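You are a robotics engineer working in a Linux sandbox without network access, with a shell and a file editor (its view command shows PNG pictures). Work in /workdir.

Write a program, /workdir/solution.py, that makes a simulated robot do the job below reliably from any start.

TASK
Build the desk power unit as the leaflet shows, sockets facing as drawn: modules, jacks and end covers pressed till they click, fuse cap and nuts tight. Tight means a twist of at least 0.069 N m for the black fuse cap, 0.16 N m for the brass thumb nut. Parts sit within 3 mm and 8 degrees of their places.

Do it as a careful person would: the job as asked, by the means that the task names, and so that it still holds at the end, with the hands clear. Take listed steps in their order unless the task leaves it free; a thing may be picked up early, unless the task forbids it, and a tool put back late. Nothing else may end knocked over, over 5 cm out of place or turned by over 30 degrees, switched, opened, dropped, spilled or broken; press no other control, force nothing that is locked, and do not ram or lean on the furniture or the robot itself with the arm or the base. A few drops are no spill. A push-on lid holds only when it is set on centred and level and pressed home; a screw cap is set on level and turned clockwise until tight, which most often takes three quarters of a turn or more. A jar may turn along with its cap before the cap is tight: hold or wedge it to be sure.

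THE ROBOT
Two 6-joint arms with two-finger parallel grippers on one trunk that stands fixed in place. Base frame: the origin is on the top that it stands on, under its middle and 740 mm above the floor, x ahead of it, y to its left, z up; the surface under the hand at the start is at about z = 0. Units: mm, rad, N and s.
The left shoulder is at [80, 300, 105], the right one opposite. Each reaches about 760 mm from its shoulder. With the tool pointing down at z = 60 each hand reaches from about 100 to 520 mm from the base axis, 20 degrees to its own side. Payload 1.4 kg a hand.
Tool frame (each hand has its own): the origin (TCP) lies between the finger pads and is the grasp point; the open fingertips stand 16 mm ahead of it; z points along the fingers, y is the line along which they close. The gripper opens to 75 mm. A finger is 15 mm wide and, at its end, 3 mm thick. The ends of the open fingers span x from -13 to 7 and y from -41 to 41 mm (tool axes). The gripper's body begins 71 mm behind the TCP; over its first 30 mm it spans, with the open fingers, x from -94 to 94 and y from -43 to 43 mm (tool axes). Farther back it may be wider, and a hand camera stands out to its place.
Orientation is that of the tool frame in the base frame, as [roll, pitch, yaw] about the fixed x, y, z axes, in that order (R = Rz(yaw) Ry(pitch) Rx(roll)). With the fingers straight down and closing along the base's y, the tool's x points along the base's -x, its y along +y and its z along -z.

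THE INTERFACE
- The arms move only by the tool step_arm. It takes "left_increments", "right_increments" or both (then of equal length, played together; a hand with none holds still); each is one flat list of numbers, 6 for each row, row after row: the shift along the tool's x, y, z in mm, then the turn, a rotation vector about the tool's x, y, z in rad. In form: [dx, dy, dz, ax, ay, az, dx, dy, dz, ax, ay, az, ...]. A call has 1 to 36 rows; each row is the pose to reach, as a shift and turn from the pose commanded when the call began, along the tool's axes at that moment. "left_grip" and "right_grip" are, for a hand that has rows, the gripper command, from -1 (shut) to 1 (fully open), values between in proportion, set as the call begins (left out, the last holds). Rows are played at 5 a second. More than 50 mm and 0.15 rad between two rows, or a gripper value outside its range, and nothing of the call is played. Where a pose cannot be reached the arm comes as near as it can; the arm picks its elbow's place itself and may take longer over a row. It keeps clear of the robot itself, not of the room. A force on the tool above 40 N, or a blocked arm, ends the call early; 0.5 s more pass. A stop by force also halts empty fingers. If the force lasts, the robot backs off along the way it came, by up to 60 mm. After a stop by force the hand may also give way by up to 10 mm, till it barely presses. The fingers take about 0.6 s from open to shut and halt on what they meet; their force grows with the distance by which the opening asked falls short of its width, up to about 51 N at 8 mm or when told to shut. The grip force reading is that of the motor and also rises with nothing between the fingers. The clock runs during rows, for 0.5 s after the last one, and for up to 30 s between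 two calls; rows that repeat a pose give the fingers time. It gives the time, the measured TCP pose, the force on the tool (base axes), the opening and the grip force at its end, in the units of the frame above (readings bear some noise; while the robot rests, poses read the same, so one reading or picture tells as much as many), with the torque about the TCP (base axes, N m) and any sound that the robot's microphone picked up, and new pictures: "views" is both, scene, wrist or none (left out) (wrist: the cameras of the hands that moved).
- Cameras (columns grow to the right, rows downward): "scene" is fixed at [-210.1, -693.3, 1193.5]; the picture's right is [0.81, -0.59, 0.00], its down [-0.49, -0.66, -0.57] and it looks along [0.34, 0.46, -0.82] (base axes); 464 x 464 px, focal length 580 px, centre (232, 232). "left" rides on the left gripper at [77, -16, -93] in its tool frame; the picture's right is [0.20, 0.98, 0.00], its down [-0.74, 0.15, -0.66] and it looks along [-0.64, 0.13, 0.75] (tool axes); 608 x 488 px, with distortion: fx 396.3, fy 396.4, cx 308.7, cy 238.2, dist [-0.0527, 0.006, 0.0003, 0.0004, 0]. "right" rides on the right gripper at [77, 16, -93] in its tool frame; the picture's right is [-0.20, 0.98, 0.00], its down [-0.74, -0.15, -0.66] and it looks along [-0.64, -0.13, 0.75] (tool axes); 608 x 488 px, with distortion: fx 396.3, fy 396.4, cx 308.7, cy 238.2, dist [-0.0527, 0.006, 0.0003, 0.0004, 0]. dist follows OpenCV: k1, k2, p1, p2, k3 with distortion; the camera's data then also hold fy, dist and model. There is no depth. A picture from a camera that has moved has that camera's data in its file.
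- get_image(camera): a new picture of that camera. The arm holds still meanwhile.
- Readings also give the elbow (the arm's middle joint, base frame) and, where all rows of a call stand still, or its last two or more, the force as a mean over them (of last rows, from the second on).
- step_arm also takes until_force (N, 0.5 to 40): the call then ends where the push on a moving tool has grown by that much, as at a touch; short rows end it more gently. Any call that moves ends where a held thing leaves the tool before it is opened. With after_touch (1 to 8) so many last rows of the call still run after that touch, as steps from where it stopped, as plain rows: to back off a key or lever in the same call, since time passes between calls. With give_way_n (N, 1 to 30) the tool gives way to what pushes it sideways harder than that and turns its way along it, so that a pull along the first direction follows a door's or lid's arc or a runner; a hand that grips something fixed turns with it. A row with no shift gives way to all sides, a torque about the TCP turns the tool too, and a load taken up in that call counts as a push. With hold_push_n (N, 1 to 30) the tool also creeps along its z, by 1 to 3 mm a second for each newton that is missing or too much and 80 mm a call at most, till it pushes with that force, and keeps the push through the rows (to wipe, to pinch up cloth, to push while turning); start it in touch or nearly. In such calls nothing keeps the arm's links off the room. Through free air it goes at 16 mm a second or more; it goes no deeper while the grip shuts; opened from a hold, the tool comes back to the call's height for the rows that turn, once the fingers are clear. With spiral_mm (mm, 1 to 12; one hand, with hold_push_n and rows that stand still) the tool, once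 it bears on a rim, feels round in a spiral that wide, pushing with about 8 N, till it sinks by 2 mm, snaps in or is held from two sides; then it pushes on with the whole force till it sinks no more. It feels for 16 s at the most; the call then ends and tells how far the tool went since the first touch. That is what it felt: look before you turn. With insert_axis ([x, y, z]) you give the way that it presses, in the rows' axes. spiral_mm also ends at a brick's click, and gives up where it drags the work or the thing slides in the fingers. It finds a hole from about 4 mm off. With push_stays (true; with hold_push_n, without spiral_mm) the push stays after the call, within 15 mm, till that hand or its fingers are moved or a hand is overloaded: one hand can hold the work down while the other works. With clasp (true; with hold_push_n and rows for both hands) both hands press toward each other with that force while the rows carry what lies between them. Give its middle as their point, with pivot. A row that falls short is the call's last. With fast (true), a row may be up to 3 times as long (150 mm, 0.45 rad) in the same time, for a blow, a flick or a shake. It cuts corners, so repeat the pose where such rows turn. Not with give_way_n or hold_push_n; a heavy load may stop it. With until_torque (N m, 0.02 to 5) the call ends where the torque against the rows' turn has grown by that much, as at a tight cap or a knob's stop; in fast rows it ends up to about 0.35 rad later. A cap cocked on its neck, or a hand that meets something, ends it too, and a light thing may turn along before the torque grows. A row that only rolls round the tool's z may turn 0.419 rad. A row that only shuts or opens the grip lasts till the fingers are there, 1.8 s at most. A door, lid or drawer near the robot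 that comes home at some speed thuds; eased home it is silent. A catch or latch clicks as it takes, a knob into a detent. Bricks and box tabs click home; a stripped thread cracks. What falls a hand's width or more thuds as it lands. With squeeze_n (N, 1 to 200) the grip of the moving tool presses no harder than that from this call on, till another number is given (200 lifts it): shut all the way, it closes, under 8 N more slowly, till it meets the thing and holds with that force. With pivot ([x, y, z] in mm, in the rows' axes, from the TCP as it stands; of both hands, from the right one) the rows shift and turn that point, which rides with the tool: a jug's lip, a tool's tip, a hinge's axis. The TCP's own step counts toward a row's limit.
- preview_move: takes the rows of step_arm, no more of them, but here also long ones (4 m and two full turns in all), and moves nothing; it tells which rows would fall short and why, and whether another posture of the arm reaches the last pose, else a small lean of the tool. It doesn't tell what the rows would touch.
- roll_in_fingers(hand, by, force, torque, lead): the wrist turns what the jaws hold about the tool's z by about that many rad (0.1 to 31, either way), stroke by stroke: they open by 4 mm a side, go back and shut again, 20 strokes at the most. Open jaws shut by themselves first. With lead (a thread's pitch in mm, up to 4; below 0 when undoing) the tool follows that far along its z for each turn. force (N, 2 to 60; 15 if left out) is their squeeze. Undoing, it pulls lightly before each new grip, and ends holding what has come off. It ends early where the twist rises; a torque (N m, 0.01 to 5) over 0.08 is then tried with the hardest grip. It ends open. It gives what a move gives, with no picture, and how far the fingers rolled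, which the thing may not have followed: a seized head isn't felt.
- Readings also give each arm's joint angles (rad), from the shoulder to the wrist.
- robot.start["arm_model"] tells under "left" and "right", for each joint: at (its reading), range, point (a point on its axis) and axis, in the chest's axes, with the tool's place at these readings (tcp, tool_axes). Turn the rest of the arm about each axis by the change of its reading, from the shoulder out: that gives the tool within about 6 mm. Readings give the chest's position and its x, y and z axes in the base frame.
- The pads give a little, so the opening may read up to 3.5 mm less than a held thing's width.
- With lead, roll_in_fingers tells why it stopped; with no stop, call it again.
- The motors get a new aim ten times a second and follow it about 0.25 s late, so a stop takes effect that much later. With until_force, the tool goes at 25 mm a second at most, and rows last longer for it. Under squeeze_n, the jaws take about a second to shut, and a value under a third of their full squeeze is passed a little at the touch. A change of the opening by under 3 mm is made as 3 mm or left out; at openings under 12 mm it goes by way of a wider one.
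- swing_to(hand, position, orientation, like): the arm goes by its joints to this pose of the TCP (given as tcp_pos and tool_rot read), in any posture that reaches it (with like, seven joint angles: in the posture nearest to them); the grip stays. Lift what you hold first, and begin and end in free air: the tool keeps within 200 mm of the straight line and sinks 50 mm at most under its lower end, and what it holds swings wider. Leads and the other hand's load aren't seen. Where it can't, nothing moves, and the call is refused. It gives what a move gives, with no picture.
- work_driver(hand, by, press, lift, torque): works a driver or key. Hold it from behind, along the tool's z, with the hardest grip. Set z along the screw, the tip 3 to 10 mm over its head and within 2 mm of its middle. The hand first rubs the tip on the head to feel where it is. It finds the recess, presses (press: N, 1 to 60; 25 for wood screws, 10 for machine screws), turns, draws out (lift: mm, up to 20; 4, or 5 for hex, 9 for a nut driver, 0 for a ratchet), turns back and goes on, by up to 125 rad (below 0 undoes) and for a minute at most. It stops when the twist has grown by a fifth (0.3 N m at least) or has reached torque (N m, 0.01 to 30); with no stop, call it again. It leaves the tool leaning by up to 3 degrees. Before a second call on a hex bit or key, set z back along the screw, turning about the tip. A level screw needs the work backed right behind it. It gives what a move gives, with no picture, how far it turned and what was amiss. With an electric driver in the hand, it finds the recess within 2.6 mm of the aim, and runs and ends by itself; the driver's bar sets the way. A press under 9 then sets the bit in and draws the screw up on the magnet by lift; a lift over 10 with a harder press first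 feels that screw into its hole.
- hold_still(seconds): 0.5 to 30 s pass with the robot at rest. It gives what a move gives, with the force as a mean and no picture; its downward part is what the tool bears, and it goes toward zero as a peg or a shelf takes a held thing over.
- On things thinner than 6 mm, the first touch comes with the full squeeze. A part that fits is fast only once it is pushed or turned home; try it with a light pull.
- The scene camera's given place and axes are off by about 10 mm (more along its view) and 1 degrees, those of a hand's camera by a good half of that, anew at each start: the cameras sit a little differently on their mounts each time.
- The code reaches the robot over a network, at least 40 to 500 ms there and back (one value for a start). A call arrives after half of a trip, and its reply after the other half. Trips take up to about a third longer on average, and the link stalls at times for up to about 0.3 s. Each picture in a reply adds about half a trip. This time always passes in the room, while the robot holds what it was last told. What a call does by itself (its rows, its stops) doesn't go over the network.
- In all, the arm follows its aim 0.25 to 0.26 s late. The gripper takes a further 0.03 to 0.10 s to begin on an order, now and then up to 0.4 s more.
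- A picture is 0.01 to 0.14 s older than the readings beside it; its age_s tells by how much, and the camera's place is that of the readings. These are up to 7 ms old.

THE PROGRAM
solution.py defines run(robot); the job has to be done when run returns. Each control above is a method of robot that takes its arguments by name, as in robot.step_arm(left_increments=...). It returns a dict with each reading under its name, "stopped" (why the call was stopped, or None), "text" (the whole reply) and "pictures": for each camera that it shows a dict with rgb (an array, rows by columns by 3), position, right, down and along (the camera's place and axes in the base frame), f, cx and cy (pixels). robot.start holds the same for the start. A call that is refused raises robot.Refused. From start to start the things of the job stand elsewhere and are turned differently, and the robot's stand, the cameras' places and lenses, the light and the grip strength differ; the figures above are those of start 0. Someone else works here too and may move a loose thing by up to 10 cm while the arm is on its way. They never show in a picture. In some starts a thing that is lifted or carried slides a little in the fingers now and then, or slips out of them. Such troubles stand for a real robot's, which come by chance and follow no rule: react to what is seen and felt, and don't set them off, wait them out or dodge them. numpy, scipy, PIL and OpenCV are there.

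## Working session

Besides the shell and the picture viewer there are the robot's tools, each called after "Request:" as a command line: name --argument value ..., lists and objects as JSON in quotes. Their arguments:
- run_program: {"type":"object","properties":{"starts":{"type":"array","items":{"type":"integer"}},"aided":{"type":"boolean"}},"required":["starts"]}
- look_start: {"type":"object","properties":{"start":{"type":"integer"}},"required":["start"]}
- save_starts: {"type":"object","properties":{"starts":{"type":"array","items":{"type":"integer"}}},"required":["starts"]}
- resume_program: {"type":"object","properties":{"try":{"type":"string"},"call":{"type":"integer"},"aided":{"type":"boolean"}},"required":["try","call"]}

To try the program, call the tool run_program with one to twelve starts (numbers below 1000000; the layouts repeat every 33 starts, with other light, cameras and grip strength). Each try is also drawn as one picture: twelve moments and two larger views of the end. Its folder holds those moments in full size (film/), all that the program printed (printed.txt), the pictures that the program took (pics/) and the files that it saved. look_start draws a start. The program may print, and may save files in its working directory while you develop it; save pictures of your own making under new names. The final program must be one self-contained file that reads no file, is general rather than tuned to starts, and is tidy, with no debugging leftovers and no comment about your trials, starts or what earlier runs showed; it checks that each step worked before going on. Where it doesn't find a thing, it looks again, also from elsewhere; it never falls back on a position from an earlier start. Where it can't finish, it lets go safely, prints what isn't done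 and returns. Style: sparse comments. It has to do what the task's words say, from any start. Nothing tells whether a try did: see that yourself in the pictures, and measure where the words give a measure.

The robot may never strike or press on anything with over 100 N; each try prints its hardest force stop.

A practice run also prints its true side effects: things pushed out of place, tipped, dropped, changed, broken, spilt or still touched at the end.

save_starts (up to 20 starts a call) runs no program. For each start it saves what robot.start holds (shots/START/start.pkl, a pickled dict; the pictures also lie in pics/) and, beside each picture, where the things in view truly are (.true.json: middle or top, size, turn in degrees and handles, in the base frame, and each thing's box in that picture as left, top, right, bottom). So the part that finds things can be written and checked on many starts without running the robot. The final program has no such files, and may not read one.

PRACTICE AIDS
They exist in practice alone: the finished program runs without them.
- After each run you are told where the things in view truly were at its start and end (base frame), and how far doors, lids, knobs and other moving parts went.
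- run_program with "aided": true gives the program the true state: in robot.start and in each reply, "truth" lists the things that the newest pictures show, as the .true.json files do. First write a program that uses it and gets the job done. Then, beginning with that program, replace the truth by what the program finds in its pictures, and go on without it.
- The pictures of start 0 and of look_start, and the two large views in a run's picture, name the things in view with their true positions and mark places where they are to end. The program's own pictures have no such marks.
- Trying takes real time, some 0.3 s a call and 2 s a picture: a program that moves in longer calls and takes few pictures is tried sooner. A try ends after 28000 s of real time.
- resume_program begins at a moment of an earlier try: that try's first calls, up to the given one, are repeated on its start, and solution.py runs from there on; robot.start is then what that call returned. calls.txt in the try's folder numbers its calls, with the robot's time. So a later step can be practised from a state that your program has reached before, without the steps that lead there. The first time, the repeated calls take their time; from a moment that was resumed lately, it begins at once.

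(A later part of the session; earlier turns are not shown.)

View /workdir/tmp/m.png

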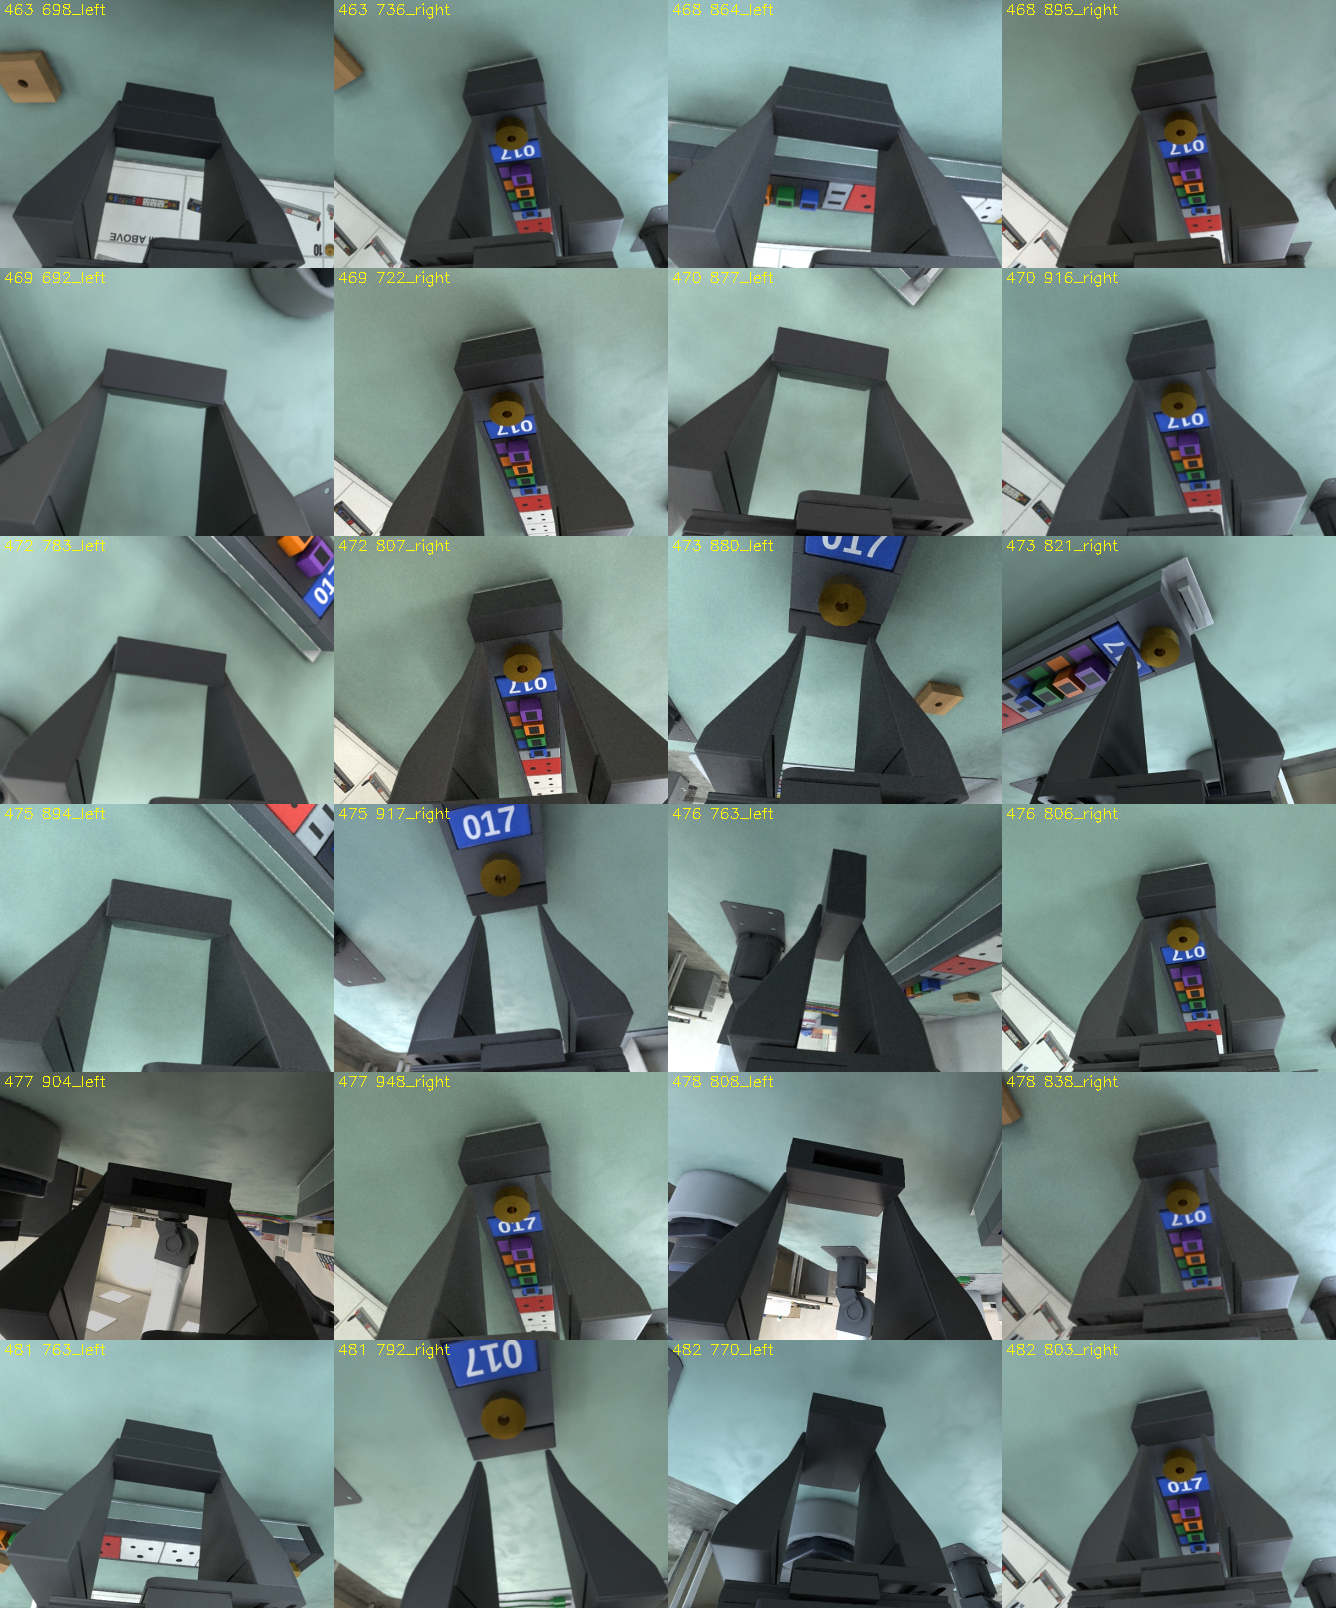

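```bash
cd /workdir && cat src/80_job.py
```

```text
# ---------------------------------------------------------------- the job

TAPS = np.array([(0, 0), (1, 0), (-1, 0), (0, 0), (0.5, 1), (0.5, -1), (-0.5, 1), (-0.5, -1)])
CLOCKWISE = np.array([turn(z=-angle) for angle in np.arange(0, 720, 4) * DEG])


class Step:
    """A part's seat on its host, the heights over it at which the part enters and catches, and how it is made fast."""

    def __init__(self, kind, host, x, z, entry, catch=0., torque=0.):
        self.kind, self.host, self.seat, self.entry, self.catch, self.torque = kind, host, shift(x, 0, z), entry, catch, torque
        self.lean = (8 if torque else 28 if kind is FUSE else 20) * DEG
        self.inside, self.sunk = max(entry - 8, catch), entry - {NUT: 1.1, CAP: 1.75}.get(kind, 3.5)
        self.proud = entry + 5 if torque else entry - 0.5 if catch else 5
        self.play = {NUT: 1.8, FRAME: 5}.get(kind, 3)
        self.taps = TAPS * (0.7 if kind.round else 2.2 if kind is FRAME else 1.3)
        self.wall = (RIM + FASCIA - TONGUE_TOP) * (kind is COVER)


STEPS = ([Step(kind, HOUSING, x, FLOOR, RIM - FLOOR, 10 if kind is DATA else 5.5)
          for kind, x in zip(MODULES, (WALLS[:-1] + WALLS[1:]) / 2)]
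         + [Step(kind, DATA, x, TOP - 20, 20, 6) for kind, x in zip(JACKS, PORTS.values())]
         + [Step(FUSE, HOLDER, 0, 20.7, 25.3), Step(CAP, HOLDER, 0, TOP, 6.2, 4.3, torque=0.069),
            Step(FRAME, HOUSING, 0, RIM, STUD_TOP - RIM)]
         + [Step(NUT, HOUSING, s * STUD_X, RIM + FASCIA, 8.3, 5.5, torque=0.16) for s in BOTH]
         + [Step(COVER, HOUSING, s * TONGUE_X, FLOOR, TONGUE_TOP - FLOOR, 6) for s in BOTH])


class Builder(Handler):
    """Guides the parts into their places and makes them fast."""

    def __init__(self, robot):
        super().__init__(robot)
        self.lost, self.needed_fit, self.presses = False, 0., 0

    def host(self, step):
        return next(body for body in self.world.built if body.kind is step.host)

    def seat(self, step, height=0.):
        return self.host(step).pose @ step.seat @ shift(z=height)

    def find_housing(self):
        """Looks for the housing afresh, with all that is built into it."""
        world, unit = self.world, self.world.built
        for body, x in itertools.product(unit[:1], (-170, 0, 170)):
            world.doubt(apply(body.pose, (x, 0, 0)))
        world.built = []
        try:
            unit = self.find_group(unit or [Body(HOUSING, np.eye(4))])
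        finally:
            world.built = unit
        self.lost = False

    def check_housing(self):
        self.lost = self.world.unit_fit < self.needed_fit
        if self.lost:
            self.needed_fit *= 0.8
            raise Failed('the housing is not where it was')

    def sight(self, arm, step):
        """Looks at the held part and its host. Returns where the part is, as seen from its seat."""
        view, host = self.look(arm), self.host(step)
        self.check_housing()
        if host.kind is not HOUSING:
            host.loosen((0.3, 0.3, 0, 0, 0, 0.005))
            fit([(view, host)], self.world.bodies, (3,))
            host.place(host.pose)
        return (inv(self.seat(step)) @ arm.tool @ arm.hold)[:3, 3]

    def has_entered(self, arm, step):
        spot = self.sight(arm, step)
        return spot[2] < step.sunk and norm(spot[:2]) < step.play

    def wobble(self, arm, step, twins):
        """Turns a cap or nut to and fro on the rim and circles it meanwhile, so that it drops onto the thread."""
        tools = self.seat(step, step.entry - 2) @ twins @ inv(arm.hold)
        rows = [arm.aim(shift(radius * np.cos(k), radius * np.sin(k)) @ tools[min(2 * abs((k + 8) % 16 - 8), len(tools) - 1)])
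                for k, radius in enumerate(np.interp(range(33), (0, 25, 32), (0.5, 2.5, 0)))]
        self.play(arm, paced([arm.command] + rows))

    def bites(self, arm, step, twins):
        """Gives a cap or nut its first turn. Returns whether it is then seen on the thread; if not, it is turned back."""
        if not self.has_entered(arm, step):
            self.wobble(arm, step, twins)
        tools = self.seat(step, step.catch - 0.5) @ twins @ inv(arm.hold)
        with contextlib.suppress(Failed):
            self.twist(arm, tools, 0.1)
            if self.has_entered(arm, step):
                return True
        self.turn_back(arm, tools)
        return False

    def guide(self, arm, step, twins):
        """Lines the held part up and lowers it, from slightly different places till it is seen to enter."""
        def tool(height):
            berth = 0.2 * np.sign(step.seat[0, 3]) * np.clip(height - step.entry, 0, step.wall) + 0.4 * (step.kind in MODULES[:-1])
            return self.seat(step, height) @ shift(tap[0] + berth, tap[1]) @ twins[0] @ inv(arm.hold)

        def sinks(height):
            self.glide(arm, tool(height), stride=2)
            return (arm.tool - tool(height))[2, 3] < 2 or arm.reading('wrist_force')[2] < 10 + 1.5 * attempt

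        def lowest():
            heights = np.arange(step.catch, step.inside + 1)
            room = self.world.room(arm, arm.solve(np.array([tool(h) for h in heights]))[0], self.width, [arm.held])
            return heights[np.argmax(np.minimum(room, 1.5))]

        def enters():
            if step.torque:
                sinks(step.catch - 1)
                return self.bites(arm, step, twins)
            return sinks(step.entry - 4.5) and sinks(step.inside) and self.has_entered(arm, step) and sinks(lowest())

        tap = step.taps[0]
        self.travel(arm, arm.raised(tool(step.entry + step.wall), 16), views='wrist')
        self.sight(arm, step)
        for attempt, tap in enumerate(step.taps):
            for _ in range(3):
                if strain(arm, tool(step.inside)[None], self.width) >= NEVER or tool(0)[2, 2] > -np.cos(2.5 * step.lean):
                    raise Failed(f'the {step.kind.name} hangs askew')
                self.glide(arm, tool(step.entry + 3), stride=6, views='wrist')
                self.sight(arm, step)
                if apart(arm.tool, tool(step.entry + 3), step.kind.shape.radius) < 1.5:
                    break
                arm.trim()
            self.glide(arm, tool(step.entry + 1.5))
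            self.settle(arm, tool(step.entry + 1.5), 0.5 + step.kind.shape.radius / 200)
            if enters():
                break
            self.glide(arm, tool(step.entry + 9), views='wrist')
            self.sight(arm, step)
        else:
            raise Failed(f'the {step.kind.name} does not go in')

    def height(self, arm, step):
        """How far the newest part stands above its seat, by sight. If it has left its place, it counts as loose again."""
        world, view, body = self.world, self.picture(arm), self.world.built.pop()
        view.hand.append((body.shape, inv(view.pose) @ body.pose))
        world.locate(view)
        view.hand.pop()
        world.built.append(body)
        self.check_housing()
        seat = self.seated(body, step)
        starts = [shift(z=z) @ seat for z in np.arange(0, step.entry + 3, 3)]
        fit_best(view, body, world.bodies, starts, (0.4, 0.4, 3, 0.02, 0.02, 0.02), (6, 3))
        height = apply(body.pose - seat, body.shape.centre)[2]
        body.place(shift(z=height) @ seat)
        if not self.rig.clicks and (body.score < 0.45 or height > step.proud):
            starts = [start @ turn(*tilt) for start in starts[::-2][:3] for tilt in [(0, 0, 0), *circle(0.3, 0, n=4)]]
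            fit_best(view, body, world.bodies, starts, (3, 3, 3, 0.2, 0.2, 0.1), (14, 7, 3))
            world.loose.append(world.built.pop())
            raise Failed(f'the {step.kind.name} is not in its place')
        return height

    def seated(self, body, step):
        return min(self.seat(step) @ step.kind.twins, key=lambda at: apart(at, body.pose))

    def set_in(self, step):
        """Brings a part into its place and lets go of it."""
        twins = step.kind.twins[::1 + step.kind.round]
        arm, goal = self.fetch(step.kind, self.seat(step, step.inside) @ twins, step.lean)
        twins = self.arc(arm, step, step.catch, inv(arm.hold), arm.held) if step.torque else twins[goal:]
        self.rig.clicks = 0
        try:
            self.guide(arm, step, twins)
        except Failed:
            if self.holds(arm) or norm((arm.tool @ arm.hold - self.seat(step))[:3, 3]) > step.entry + 3:
                raise
        self.world.built.append(self.let_go(arm))
        self.rise(arm, 25, views='wrist')
        self.height(arm, step)

    def press(self, step, body):
        """Pushes a part home with the fingertips."""
        gap, top = 10 if body.kind in JACKS else 37, min(body.shape.high[2], TOP)
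        tips = np.array([spin @ pose(DOWN, top * UP) @ turn(y=lean) @ shift(-1, 0, -TIP)
                         for spin in spins(2) for lean in np.arange(-30, 21, 5) * DEG])
        costs = np.array([strain(arm, body.pose @ tips, gap, self.world, self.world.built) + arm.parked
                          for arm in self.rig.arms]) + 30 * (1 + tips[:, 2, 2])
        side, best = np.unravel_index(np.argmin(costs), costs.shape)
        arm, tip = self.rig.arms[side], tips[best]
        if apart(arm.tool, body.pose @ tip, 60) > 50:
            self.make_way(arm)
            self.travel(arm, shift(z=15) @ body.pose @ tip, gap, 'wrist')
            self.height(arm, step)
        self.glide(arm, shift(z=10) @ body.pose @ tip, shift(z=2) @ body.pose @ tip, stride=6, gap=gap)
        axis = -arm.tool[2, :3]
        for _ in range(3):
            self.wait(arm, 12, hold_push_n=30, insert_axis=axis.tolist())
            if self.rig.clicks:
                break
        arm.command = arm.command @ shift(*axis * ((inv(arm.command) @ arm.read)[:3, 3] @ axis + 14))
        self.glide(arm, shift(z=16) @ body.pose @ tip, views='wrist')
        arm.command = arm.command @ shift(*axis * ((inv(arm.command) @ arm.read)[:3, 3] @ axis))
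        self.presses += 1
        if self.height(arm, step) > (3 if self.rig.clicks else 0.7) or not self.rig.clicks and self.presses < 3:
            raise Failed(f'the {step.kind.name} has not clicked home')

    def arc(self, arm, step, height, grasp, body):
        """The longest run of clockwise turns through which this arm can take the part."""
        tools = self.seat(step, height) @ CLOCKWISE @ grasp
        good = strain(arm, tools, self.width + 2 * SPARE, self.world, [body]) < 3
        good[1:] &= np.abs(np.diff(arm.solve(tools)[0][:, 5])) < 0.3
        runs = ndimage.label(good)[0]
        if not runs.any():
            raise Failed(f'the {arm.side} hand cannot turn the {step.kind.name}')
        return CLOCKWISE[runs == np.argmax(np.bincount(runs)[1:]) + 1][:62]

    def twist(self, arm, tools, torque):
        """Turns what the fingers hold through these poses. Returns whether it met that torque.

        The wrist springs back at such a stop, so it then goes a little further and stays wound up.
        """
        rows = [arm.aim(shift(z=-1) @ tool) for tool in tools[nearest(tools, arm.tool):]]
        stopped = self.rig.step({arm: paced([arm.command] + rows[:max(len(rows) - 4, 1)])[:36]}, until_torque=torque)
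        if stopped and 'torque' not in stopped:
            raise Failed(stopped)
        if stopped:
            here = nearest(rows, arm.read)
            self.play(arm, paced([arm.command] + rows[here:here + 5]))
        return bool(stopped)

    def turn_back(self, arm, tools):
        rows = paced([arm.command] + [arm.aim(tool) for tool in tools[nearest(tools, arm.tool)::-1]])
        self.play(arm, rows + rows[-1:], views='wrist')

    def screw(self, step, body):
        """Turns a cap or nut down stroke by stroke, till it holds against half as much again as is asked."""
        grasp, arcs = pose(DOWN, (body.shape.high[2] - 8.5 + TIP) * UP) @ shift(1), {}
        for arm in self.rig.arms:
            with contextlib.suppress(Failed):
                arcs[arm] = len(self.arc(arm, step, 0, grasp, body)) - 10 * arm.parked
        arm = max(arcs, key=arcs.get, default=arm)
        height, squeeze, snug = max((body.pose - self.seat(step))[2, 3], 0), 12 + 150 * step.torque, False
        self.make_way(arm)
        start = self.seat(step, height) @ self.arc(arm, step, height, grasp, body)[0] @ grasp
        self.travel(arm, shift(z=14) @ start, self.width + 2 * SPARE, 'wrist')
        for _ in range(30):
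            height = np.clip(self.height(arm, step), 0, step.entry)
            tools = self.seat(step, height) @ self.arc(arm, step, height, grasp, body)[:14 if snug else None] @ grasp
            self.glide(arm, tools[0], stride=8)
            self.wait(arm, 4, 0, squeeze_n=squeeze)
            self.check_grip(arm, body)
            tight = self.twist(arm, tools, 1.5 * step.torque if snug else 0.1)
            self.wait(arm, 3, self.width + 2 * SPARE)
            arm.trim()
            if tight and snug and height < 1.5:
                return self.rise(arm, 30)
            squeeze, snug = squeeze + 6 * (snug and not tight), tight
            self.turn_back(arm, shift(z=5) @ tools)
        raise Failed(f'the {step.kind.name} does not get tight')

    def build_in(self, step):
        """Does whatever is still missing of a step."""
        world = self.world
        if (self.lost or not world.built) and not any(arm.held for arm in self.rig.arms):
            self.find_housing()
        if len(world.built) < STEPS.index(step) + 2:
            self.set_in(step)
        body = world.built[-1]
        if step.catch:
            (self.screw if step.torque else self.press)(step, body)
        body.place(self.seated(body, step))

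    def install(self, step):
        self.used, self.rebuffs, self.needed_fit, self.presses = [], 0, 0.55, 0
        self.persist(self.build_in, step)

    def withdraw(self):
        for arm in self.rig.arms * 2:
            with contextlib.suppress(Failed):
                self.recover(keep=False)
            with contextlib.suppress(Failed):
                self.park(arm)
```

```bash
cd /workdir && cp solution.py bak/solution_046.py && sed -n 150,303p src/75_hands.py && cat src/55_find.py
```

```text
                world.loose += find_fuse(views[-1], world.bodies, world.on_top)
        return max(world.lying(kind), key=lambda body: (body.merit == 1, body.score))

    def way_back(self, arm, body, tool, width):
        """Where the hand can set a part down again: where it lay or, if that is on the unit, on a free spot."""
        low = apply(body.pose, body.shape.points)[:, 2].min()
        if low < FLOOR - 0.3:
            return tool
        low = min(low, headroom(tool[None], width)[0] - 3)
        tools = np.array([shift(*(spot - body.centre)[:2], -low) @ tool for spot in SPOTS])
        return tools[np.argmin(strain(arm, tools, width, self.world) - 0.1 * self.world.openness(SPOTS, body).clip(max=50))]

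    def take(self, arm, body, grasp, width):
        self.make_way(arm)
        self.width, self.origin = width, self.way_back(arm, body, body.pose @ grasp, width)
        self.used.append((arm, grasp))
        self.travel(arm, arm.raised(body.pose @ grasp, 42), width + 2 * SPARE, 'wrist')
        view = self.look(arm)
        unchanged = self.inspect(body, view)
        self.world.revise([view])
        tool = body.pose @ grasp
        if not unchanged or body not in self.world.loose or self.world.room(arm, arm.solve(tool[None])[0], width, [body]) < -2:
            return False
        self.glide(arm, arm.raised(tool, 22), tool, stride=10, until_force=20)
        self.settle(arm, tool, 1.2)
        if apart(arm.tool, tool) > 3.5:
            raise Failed(f'the {arm.side} hand does not get down to the {body.kind.name}')
        self.wait(arm, 5, 0, squeeze_n=15 if body.kind is FUSE else 45 if body.kind in MODULES else 30)
        self.check_grip(arm, body)
        self.world.loose.remove(body)
        self.block_tries *= body.kind is not FUSE
        arm.held, arm.hold = body, squared(body.kind, inv(arm.tool) @ body.pose)
        self.rise(arm, 45, views='wrist')
        self.see_load(arm, self.picture(arm))
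        return True

    def let_go(self, arm):
        body, arm.held = arm.held, None
        body.place(arm.tool @ arm.hold)
        self.play(arm, [arm.read] * 2, self.width + 2 * SPARE)
        return body

    def put(self, arm, tipped, place):
        """Sets the held part down, unless it has slid in the fingers or the place has been taken."""
        planned = tipped @ inv(arm.hold)
        self.travel(arm, arm.raised(planned, 40), views='wrist')
        self.world.revise([self.look(arm)])
        tool = tipped @ inv(arm.hold)
        if apart(planned, tool) > 6 or self.world.room(arm, arm.solve(tool[None])[0], self.width) < -1:
            return
        self.glide(arm, arm.raised(tool, 12), shift(z=0.3) @ tool, stride=8)
        body = self.let_go(arm)
        body.place(shift(*(body.centre - apply(place, body.shape.centre))[:2]) @ place)
        self.world.loose.append(body)
        self.rise(arm, 45)

    def drag(self, body):
        """Draws a part towards the open with the shut fingertips on its top."""
        def ease(arm, tools):
            q, margin = arm.solve(tools)
            return np.min([world.room(arm, q, -SPARE, [body], parked=True), 100 * margin, headroom(tools, 0)], 0).clip(max=ROOMY)

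        world, moves = self.world, circle(60, 0, n=16)
        spots = body.centre * (1, 1, 0) + moves
        gains = np.min([world.openness(spots, body), spots[:, 0] - 70, 500 - from_shoulders(spots).min(0)], 0)
        move, top = shift(*moves[np.argmax(gains)]), apply(body.pose, body.shape.points)[:, 2].max()
        tools = np.array([pose(DOWN, np.r_[body.centre[:2], top]) @ spin @ turn(*tilt) @ shift(-1, 0, -TIP) for spin in spins(24)
                          for tilt in grid((0, -0.35, 0.35), np.arange(-4, 4) * 0.2).reshape(-1, 2)])
        eases = np.array([np.minimum(ease(arm, tools), ease(arm, move @ tools)) for arm in self.rig.arms])
        side, best = np.unravel_index(np.argmax(eases - 4 * tools[:, 2, 2]), eases.shape)
        if eases[side, best] > 1:
            arm, tool = self.rig.arms[side], shift(z=-4) @ tools[best]
            self.make_way(arm)
            self.travel(arm, arm.raised(tool, 30), 0)
            self.glide(arm, tool, move @ tool, stride=5)
            self.rise(arm, 45)

    def rebuff(self, body):
        """After a vain try at a part it is looked for afresh; after several it is first drawn into the open."""
        self.rebuffs += 1
        self.world.loose.remove(body)
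        self.world.doubt(body.centre)
        if self.rebuffs > 1 and body.score > 0.75 and body.kind in LOOSE:
            self.recover(keep=False)
            self.drag(body)

    def fetch(self, kind, goals, lean):
        """Returns the arm that holds the part ready for one of the goals, and the number of that goal."""
        for _ in range(12):
            arm = next((arm for arm in self.rig.arms if arm.held), None)
            body = arm.held if arm else self.find(kind)
            route = Route(self.world, self.rig.arms, body, goals, lean)
            if not arm:
                try:
                    arm, grasp, width = route.first_grasp(self.used, 18 + 2 * self.rebuffs ** 2)
                    if not self.take(arm, body, grasp, width):
                        continue
                except Failed:
                    if body in self.world.loose:
                        self.rebuff(body)
                    raise
            goal, stop = route.next_place(arm, self.width)
            if not stop:
                return arm, goal
            self.put(arm, *stop)
        raise Failed(f'the {kind.name} could not be taken as it is needed')

    def unload(self, arm):
        """Takes back what the hand holds, and sets it down by feel."""
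        self.travel(arm, arm.raised(self.origin, 35))
        self.rig.step({arm: paced([arm.command, arm.aim(self.origin)], 4)}, until_force=12)
        self.world.doubt(self.let_go(arm).centre)
        self.rise(arm, 45)

    def back_off(self, arm):
        """Frees a hand that the robot has halted next to its own foot or shoulder."""
        reads = np.array([shift(*move) @ arm.read for move in circle(12, 8, n=12)])
        self.play(arm, [reads[np.argmax(arm.leeway(inverse(arm.side, reads)[0], arm.gap))]] * 2)

    def recover(self, keep):
        """Lifts the hands clear after a mishap. With `keep`, a part that is still seen in the fingers stays there."""
        text = self.rig.reply['text']
        for arm in self.rig.arms:
            if re.search(arm.side + " hand out of reach.*robot's body", text):
                self.back_off(arm)
            if arm.held and not self.holds(arm):
                self.play(arm, [arm.read] * 3)
            if arm.held and arm.gap < 2:
                self.world.doubt(arm.tool[:3, 3])
                arm.held = None
            low = self.lowest(arm, arm.joints[None])[0]
            if low < CRUISE - 5:
                self.play(arm, [arm.read] * 2, arm.gap + 8 if arm.shut and not arm.held else None)
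                self.rise(arm, CRUISE - low)
                arm.command = arm.read
            if arm.held and keep:
                with contextlib.suppress(Failed):
                    self.see_load(arm, self.picture(arm))
                    continue
            if arm.held:
                self.unload(arm)

    def persist(self, action, *arguments, tries=12):
        for attempt in range(tries):
            try:
                if attempt:
                    self.recover(keep=attempt % 3 > 0)
                return action(*arguments)
            except Failed as trouble:
                if attempt == tries - 1:
                    raise
                print('trying again:', trouble)


# ---------------------------------------------------------------- finding things

CELL, CORNER, CELLS = 2., np.array([-260., -900.]), (560, 900)
ON_TOP = np.array([1., 1, 0, 0, 0, 0.03])


def cells(points):
    return (points[..., :2] - CORNER) / CELL


def fill(image, points, value):
    cv2.fillConvexPoly(image, cv2.convexHull(np.int32(points[:, 1::-1] * 16 + 0.5)), value, shift=4)


def overhead(view, labels, z):
    """The labels of a view laid onto the map at a height."""
    K = np.array([[view.focal[0], 0, view.middle[0]], [0, view.focal[1], view.middle[1]], [0, 0, 1]])
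    H = K @ inv(view.pose)[:3] @ np.array([[0, CELL, CORNER[0]], [CELL, 0, CORNER[1]], [0, 0, z], [0, 0, 1]])
    steep = view.rays(grid(*[np.arange(4, n, 8) for n in view.size]))[..., 2].T < -0.45
    labels = labels * cv2.resize(np.uint8(steep), labels.shape[::-1])
    return cv2.warpPerspective(labels, H, CELLS[::-1], flags=cv2.INTER_NEAREST | cv2.WARP_INVERSE_MAP)


def unexplained(view, bodies, margin=2):
    return view.labels * ~(view.cover([(b.shape, b.pose) for b in bodies], margin) & (view.labels > SHADE))


def find_long(kind, views, bodies):
    """Slides and turns the footprint of the housing or the frame over what the views show."""
    maps = np.array([overhead(view, unexplained(view, bodies), 8) for view in views])
    field = np.float32(((maps > SHADE).sum(0) - np.isin(maps, (BARE, SHADE)).sum(0)) / ((maps > HIDDEN).sum(0) + 0.3))
    field = cv2.resize(field, None, fx=0.5, fy=0.5, interpolation=cv2.INTER_AREA)
    found = []
    for yaw in np.arange(-180, 0, 1.5) * DEG:
        inside = np.zeros((131, 131), np.uint8)
        for solid in kind.shape.solids:
            fill(inside, apply(turn(z=yaw), solid) / (2 * CELL) + 65, 1)
        ring = cv2.dilate(inside, disc(3)) - cv2.dilate(inside, disc(1))
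        _, score, _, at = cv2.minMaxLoc(cv2.filter2D(field, -1, np.float32(inside / inside.sum() - ring / ring.sum())))
        found.append((score, shift(*CORNER + (np.array(at[::-1]) * 2 + 0.5) * CELL) @ turn(z=yaw)))
    score, at = max(found, key=lambda pair: pair[0])
    return Body(kind, at) if score > 0.7 else None


def agreement(view, body, scene):
    """By how many pixels the colours go better with the body than without it, and how many it shows."""
    outline = view.project(apply(body.pose, body.shape.points))
    low, high = np.clip(outline.min(0), 0, view.size), np.clip(outline.max(0), 0, view.size)
    step = max(np.sqrt(np.prod(high - low) / 900), 1)
    pixels = grid(np.arange(low[0], high[0], step), np.arange(low[1], high[1], step)).reshape(-1, 2)
    _, _, paint, owner = view.cast(pixels, [body] + [b for b in scene if b is not body])
    labels = view.label_at(pixels)
    own = (owner == 0) & (MISFIT[0, labels] + MISFIT[paint, labels] > 0)
    return np.array([(MISFIT[0, labels] - MISFIT[paint, labels])[own].sum(), own.sum()]) * step ** 2


def near(bodies, spot, reach):
    return [b for b in bodies if norm(b.centre - spot) < b.shape.radius + reach]


def compare(guesses, views, scene, reaches=(6, 3)):
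    """Fits rival guesses at one thing. Returns those that hold, each after its score."""
    rows = []
    for body in guesses:
        body.loosen(4 * ON_TOP)
        traces = fit([(view, body) for view in views], scene, reaches)
        rows.append([sum(t.support() * t.weight.sum() for t in traces), sum(t.weight.sum() for t in traces),
                     *sum(agreement(view, body, scene) for view in views)])
    found, sought, gain, area = np.array(rows).T + 1e-6
    close = norm(views[0].eye - guesses[0].centre) < 220
    upended = [(b.pose[2, 2] < -0.9) * (-0.04 if close and b.kind is NUT else 0.15) for b in guesses]
    scores = (found - 0.55 * sought) / sought.max() + gain / area.max() - upended
    shiny = np.array([body.kind is FUSE for body in guesses])
    coloured = (gain > np.where(found > 0.8 * sought, 0, 0.5) * area) & (area > 40)
    good = (found > (0.55 + 0.1 * shiny) * sought) & (shiny | coloured)
    return [(scores[i], guesses[i]) for i in np.flatnonzero(good)]


def orient(view, body, scene):
    """Turns a cap or cover end for end if its dark opening shows on the other face than believed."""
    hx, hy, _ = body.shape.marks[0][1].max(0)
    rim, darker = (hx + 0.8, 0.52) if body.kind.round else (hx + 1.85, 0.7)
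    lines = spins(18)[:9] if body.kind.round else [shift(y=y) for y in np.linspace(hx - hy, hy - hx, 9)]
    for z, sign in (0, 1), (body.shape.high[2], -1):
        points = np.array([apply(body.pose @ line, [(x, 0, z) for x in (-rim, rim, -hx / 3, hx / 3)]) for line in lines])
        pixels = view.project(points)
        distance = view.cast(pixels.reshape(-1, 2), [body] + scene)[0].reshape(-1, 4)
        shown = ((np.abs(distance - norm(points - view.eye)) < 0.5) & view.shows(pixels)).all(1)
        width = min(cv2.minAreaRect(np.float32(pixels[:, :2]).reshape(-1, 2))[1])
        if shown.sum() > 2 and width > 6:
            levels = view.sample(pixels)[shown].mean((0, 2))
            body.certainty += sign * width ** 2 * np.sign(darker * levels[:2].min() - levels[2:].mean())
    if body.certainty < 0:
        body.place(body.pose @ shift(z=body.shape.high[2]) @ turn(y=np.pi))
    body.certainty = min(abs(body.certainty), 400)


def likely(blob):
    guesses = sorted((guess for kind in LOOSE for guess in blob.guesses(kind)), key=lambda pair: pair[0])
    return [body for misfit, body in guesses[:20] if misfit < min(1.5 * guesses[0][0] + 0.8, 6)]


def surplus(guess, bodies):
    """What speaks against a guess because all of its kind are known already."""
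    return 0.2 * (sum(body.kind is guess.kind for body in bodies) >= guess.kind.count)


def discover(fresh, views, bodies, allowed, most=3):
    """New bodies for the blobs that the known ones leave unexplained in the fresh views, each judged in `most` views."""
    new, tried = [], []
    for by_colour, alone in (False, 0.85), (True, 0.6), (True, 0.25):
        found = [b for view in fresh for b in blobs(view, unexplained(view, bodies + new), by_colour)]
        for blob in sorted((b for b in found if b.alone > alone and allowed(b)), key=lambda b: -b.merit):
            spot, scene = blob.spot, near(bodies + new, blob.spot, 120)
            if np.mean(blob.view.cast(blob.pixels, scene)[3] >= 0) > 0.3 or sum(norm(t - spot) < 25 for t in tried) > 2:
                continue
            labels = {v: v.label_at(v.project(spot)) for v in views if v is not blob.view and norm(v.eye - spot) < 700}
            others = sorted((v for v in labels if labels[v] > SHADE), key=lambda v: norm(v.eye - spot))
            guesses = likely(blob) if list(labels.values()).count(BARE) <= len(others) + 1 else []
            if guesses:
                tried.append(spot)
                rivals = compare(guesses, [blob.view] + others[:most - 1], scene)
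                for score, body in sorted(rivals, key=lambda pair: surplus(pair[1], bodies + new) - pair[0]):
                    if not any(overlap(body, other) for other in scene):
                        body.merit, body.score = blob.merit, score
                        new.append(body)
                        break
    return new


def find_fuse(view, bodies, allowed):
    """The fuse mirrors the top, so only specks of it may stand out. Tries it on each speck, standing and lying."""
    rests, found = [FUSE.rests[0], *spins(24)[:12] @ FUSE.rests[1]], []
    for blob in blobs(view, unexplained(view, bodies, 4), least=3):
        if blob.size < 18 and blob.alone > 0.6 and blob.range < 420 and allowed(blob):
            scene = near(bodies, blob.spot, 120)
            guesses = [Body(FUSE, shift(*(view.on_level(blob.middle, point[2]) - point)[:2]) @ rest)
                       for rest in rests for point in apply(rest, np.outer((4, 16, 28), UP))]
            found += [pair for pair in compare(guesses, [view], scene) if not any(overlap(pair[1], b) for b in scene)]
    return [body for _, body in sorted(found, key=lambda pair: -pair[0])[:1]]


def overlap(body, other):
    inner = body.shape.centre + np.array([0, 0.4, 0.75])[:, None, None] * (body.shape.points - body.shape.centre)
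    depth = apply(inv(other.pose) @ body.pose, inner.reshape(-1, 3)) @ other.shape.normals.T - other.shape.offsets
    return bool((np.maximum.reduceat(depth, other.shape.starts, 1) < 0).any())


def support(traces):
    return sum(t.support() * t.weight.sum() for t in traces) / (sum(t.weight.sum() for t in traces) + 1e-6)


def in_sight(view, bodies, reach):
    return [b for b in near(bodies, view.eye, reach) if view.shows(view.project(apply(b.pose, b.shape.points))).any()]


def fit_best(view, body, scene, starts, spread, reaches):
    """Fits a body from each of these poses, and leaves it where it fits best."""
    tries = []
    for start in starts:
        body.place(start)
        body.loosen(spread)
        tries.append((support(fit([(view, body)], scene, reaches)), body.pose))
    body.score, at = max(tries, key=lambda pair: pair[0])
    body.place(at)


def fit_group(group, rough, views, others):
    """Fits bodies that are joined to the first of them, from several places near a rough pose. Returns the support."""
    offsets, tries = [inv(group[0].pose) @ body.pose for body in group], []
    for x, y in itertools.product(range(-42, 43, 14), (-10, 10)):
        drift = Unknown(6)
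        for body, offset in zip(group, offsets):
            body.place(rough @ shift(x, y) @ offset)
            body.free(adjoint(inv(offset)) * 8 * ON_TOP, drift)
        for view in views:
            view.place(view.home)
            view.free(adjoint(inv(view.arm.mount)) * SLACK)
        traces = fit([(view, body) for view in views for body in in_sight(view, group, 500)], group + others, (16, 8, 3))
        tries.append((support(traces), group[0].pose))
    score, at = max(tries, key=lambda pair: pair[0])
    for body, offset in zip(group, offsets):
        body.place(at @ offset)
    return score


def calibrate(views, bodies, reaches):
    """Fits the arms' errors and all bodies to all views at once."""
    for view in views:
        view.arm.slack = np.zeros(6)
        view.arm.anchor(view, SLACK, learn=True)
    for body in bodies:
        body.loosen(8 * ON_TOP)
    traces = fit([(view, body) for view in views for body in in_sight(view, bodies, 560)], bodies, reaches)
    for node in views + bodies:
        node.place(node.pose)
    return traces
```

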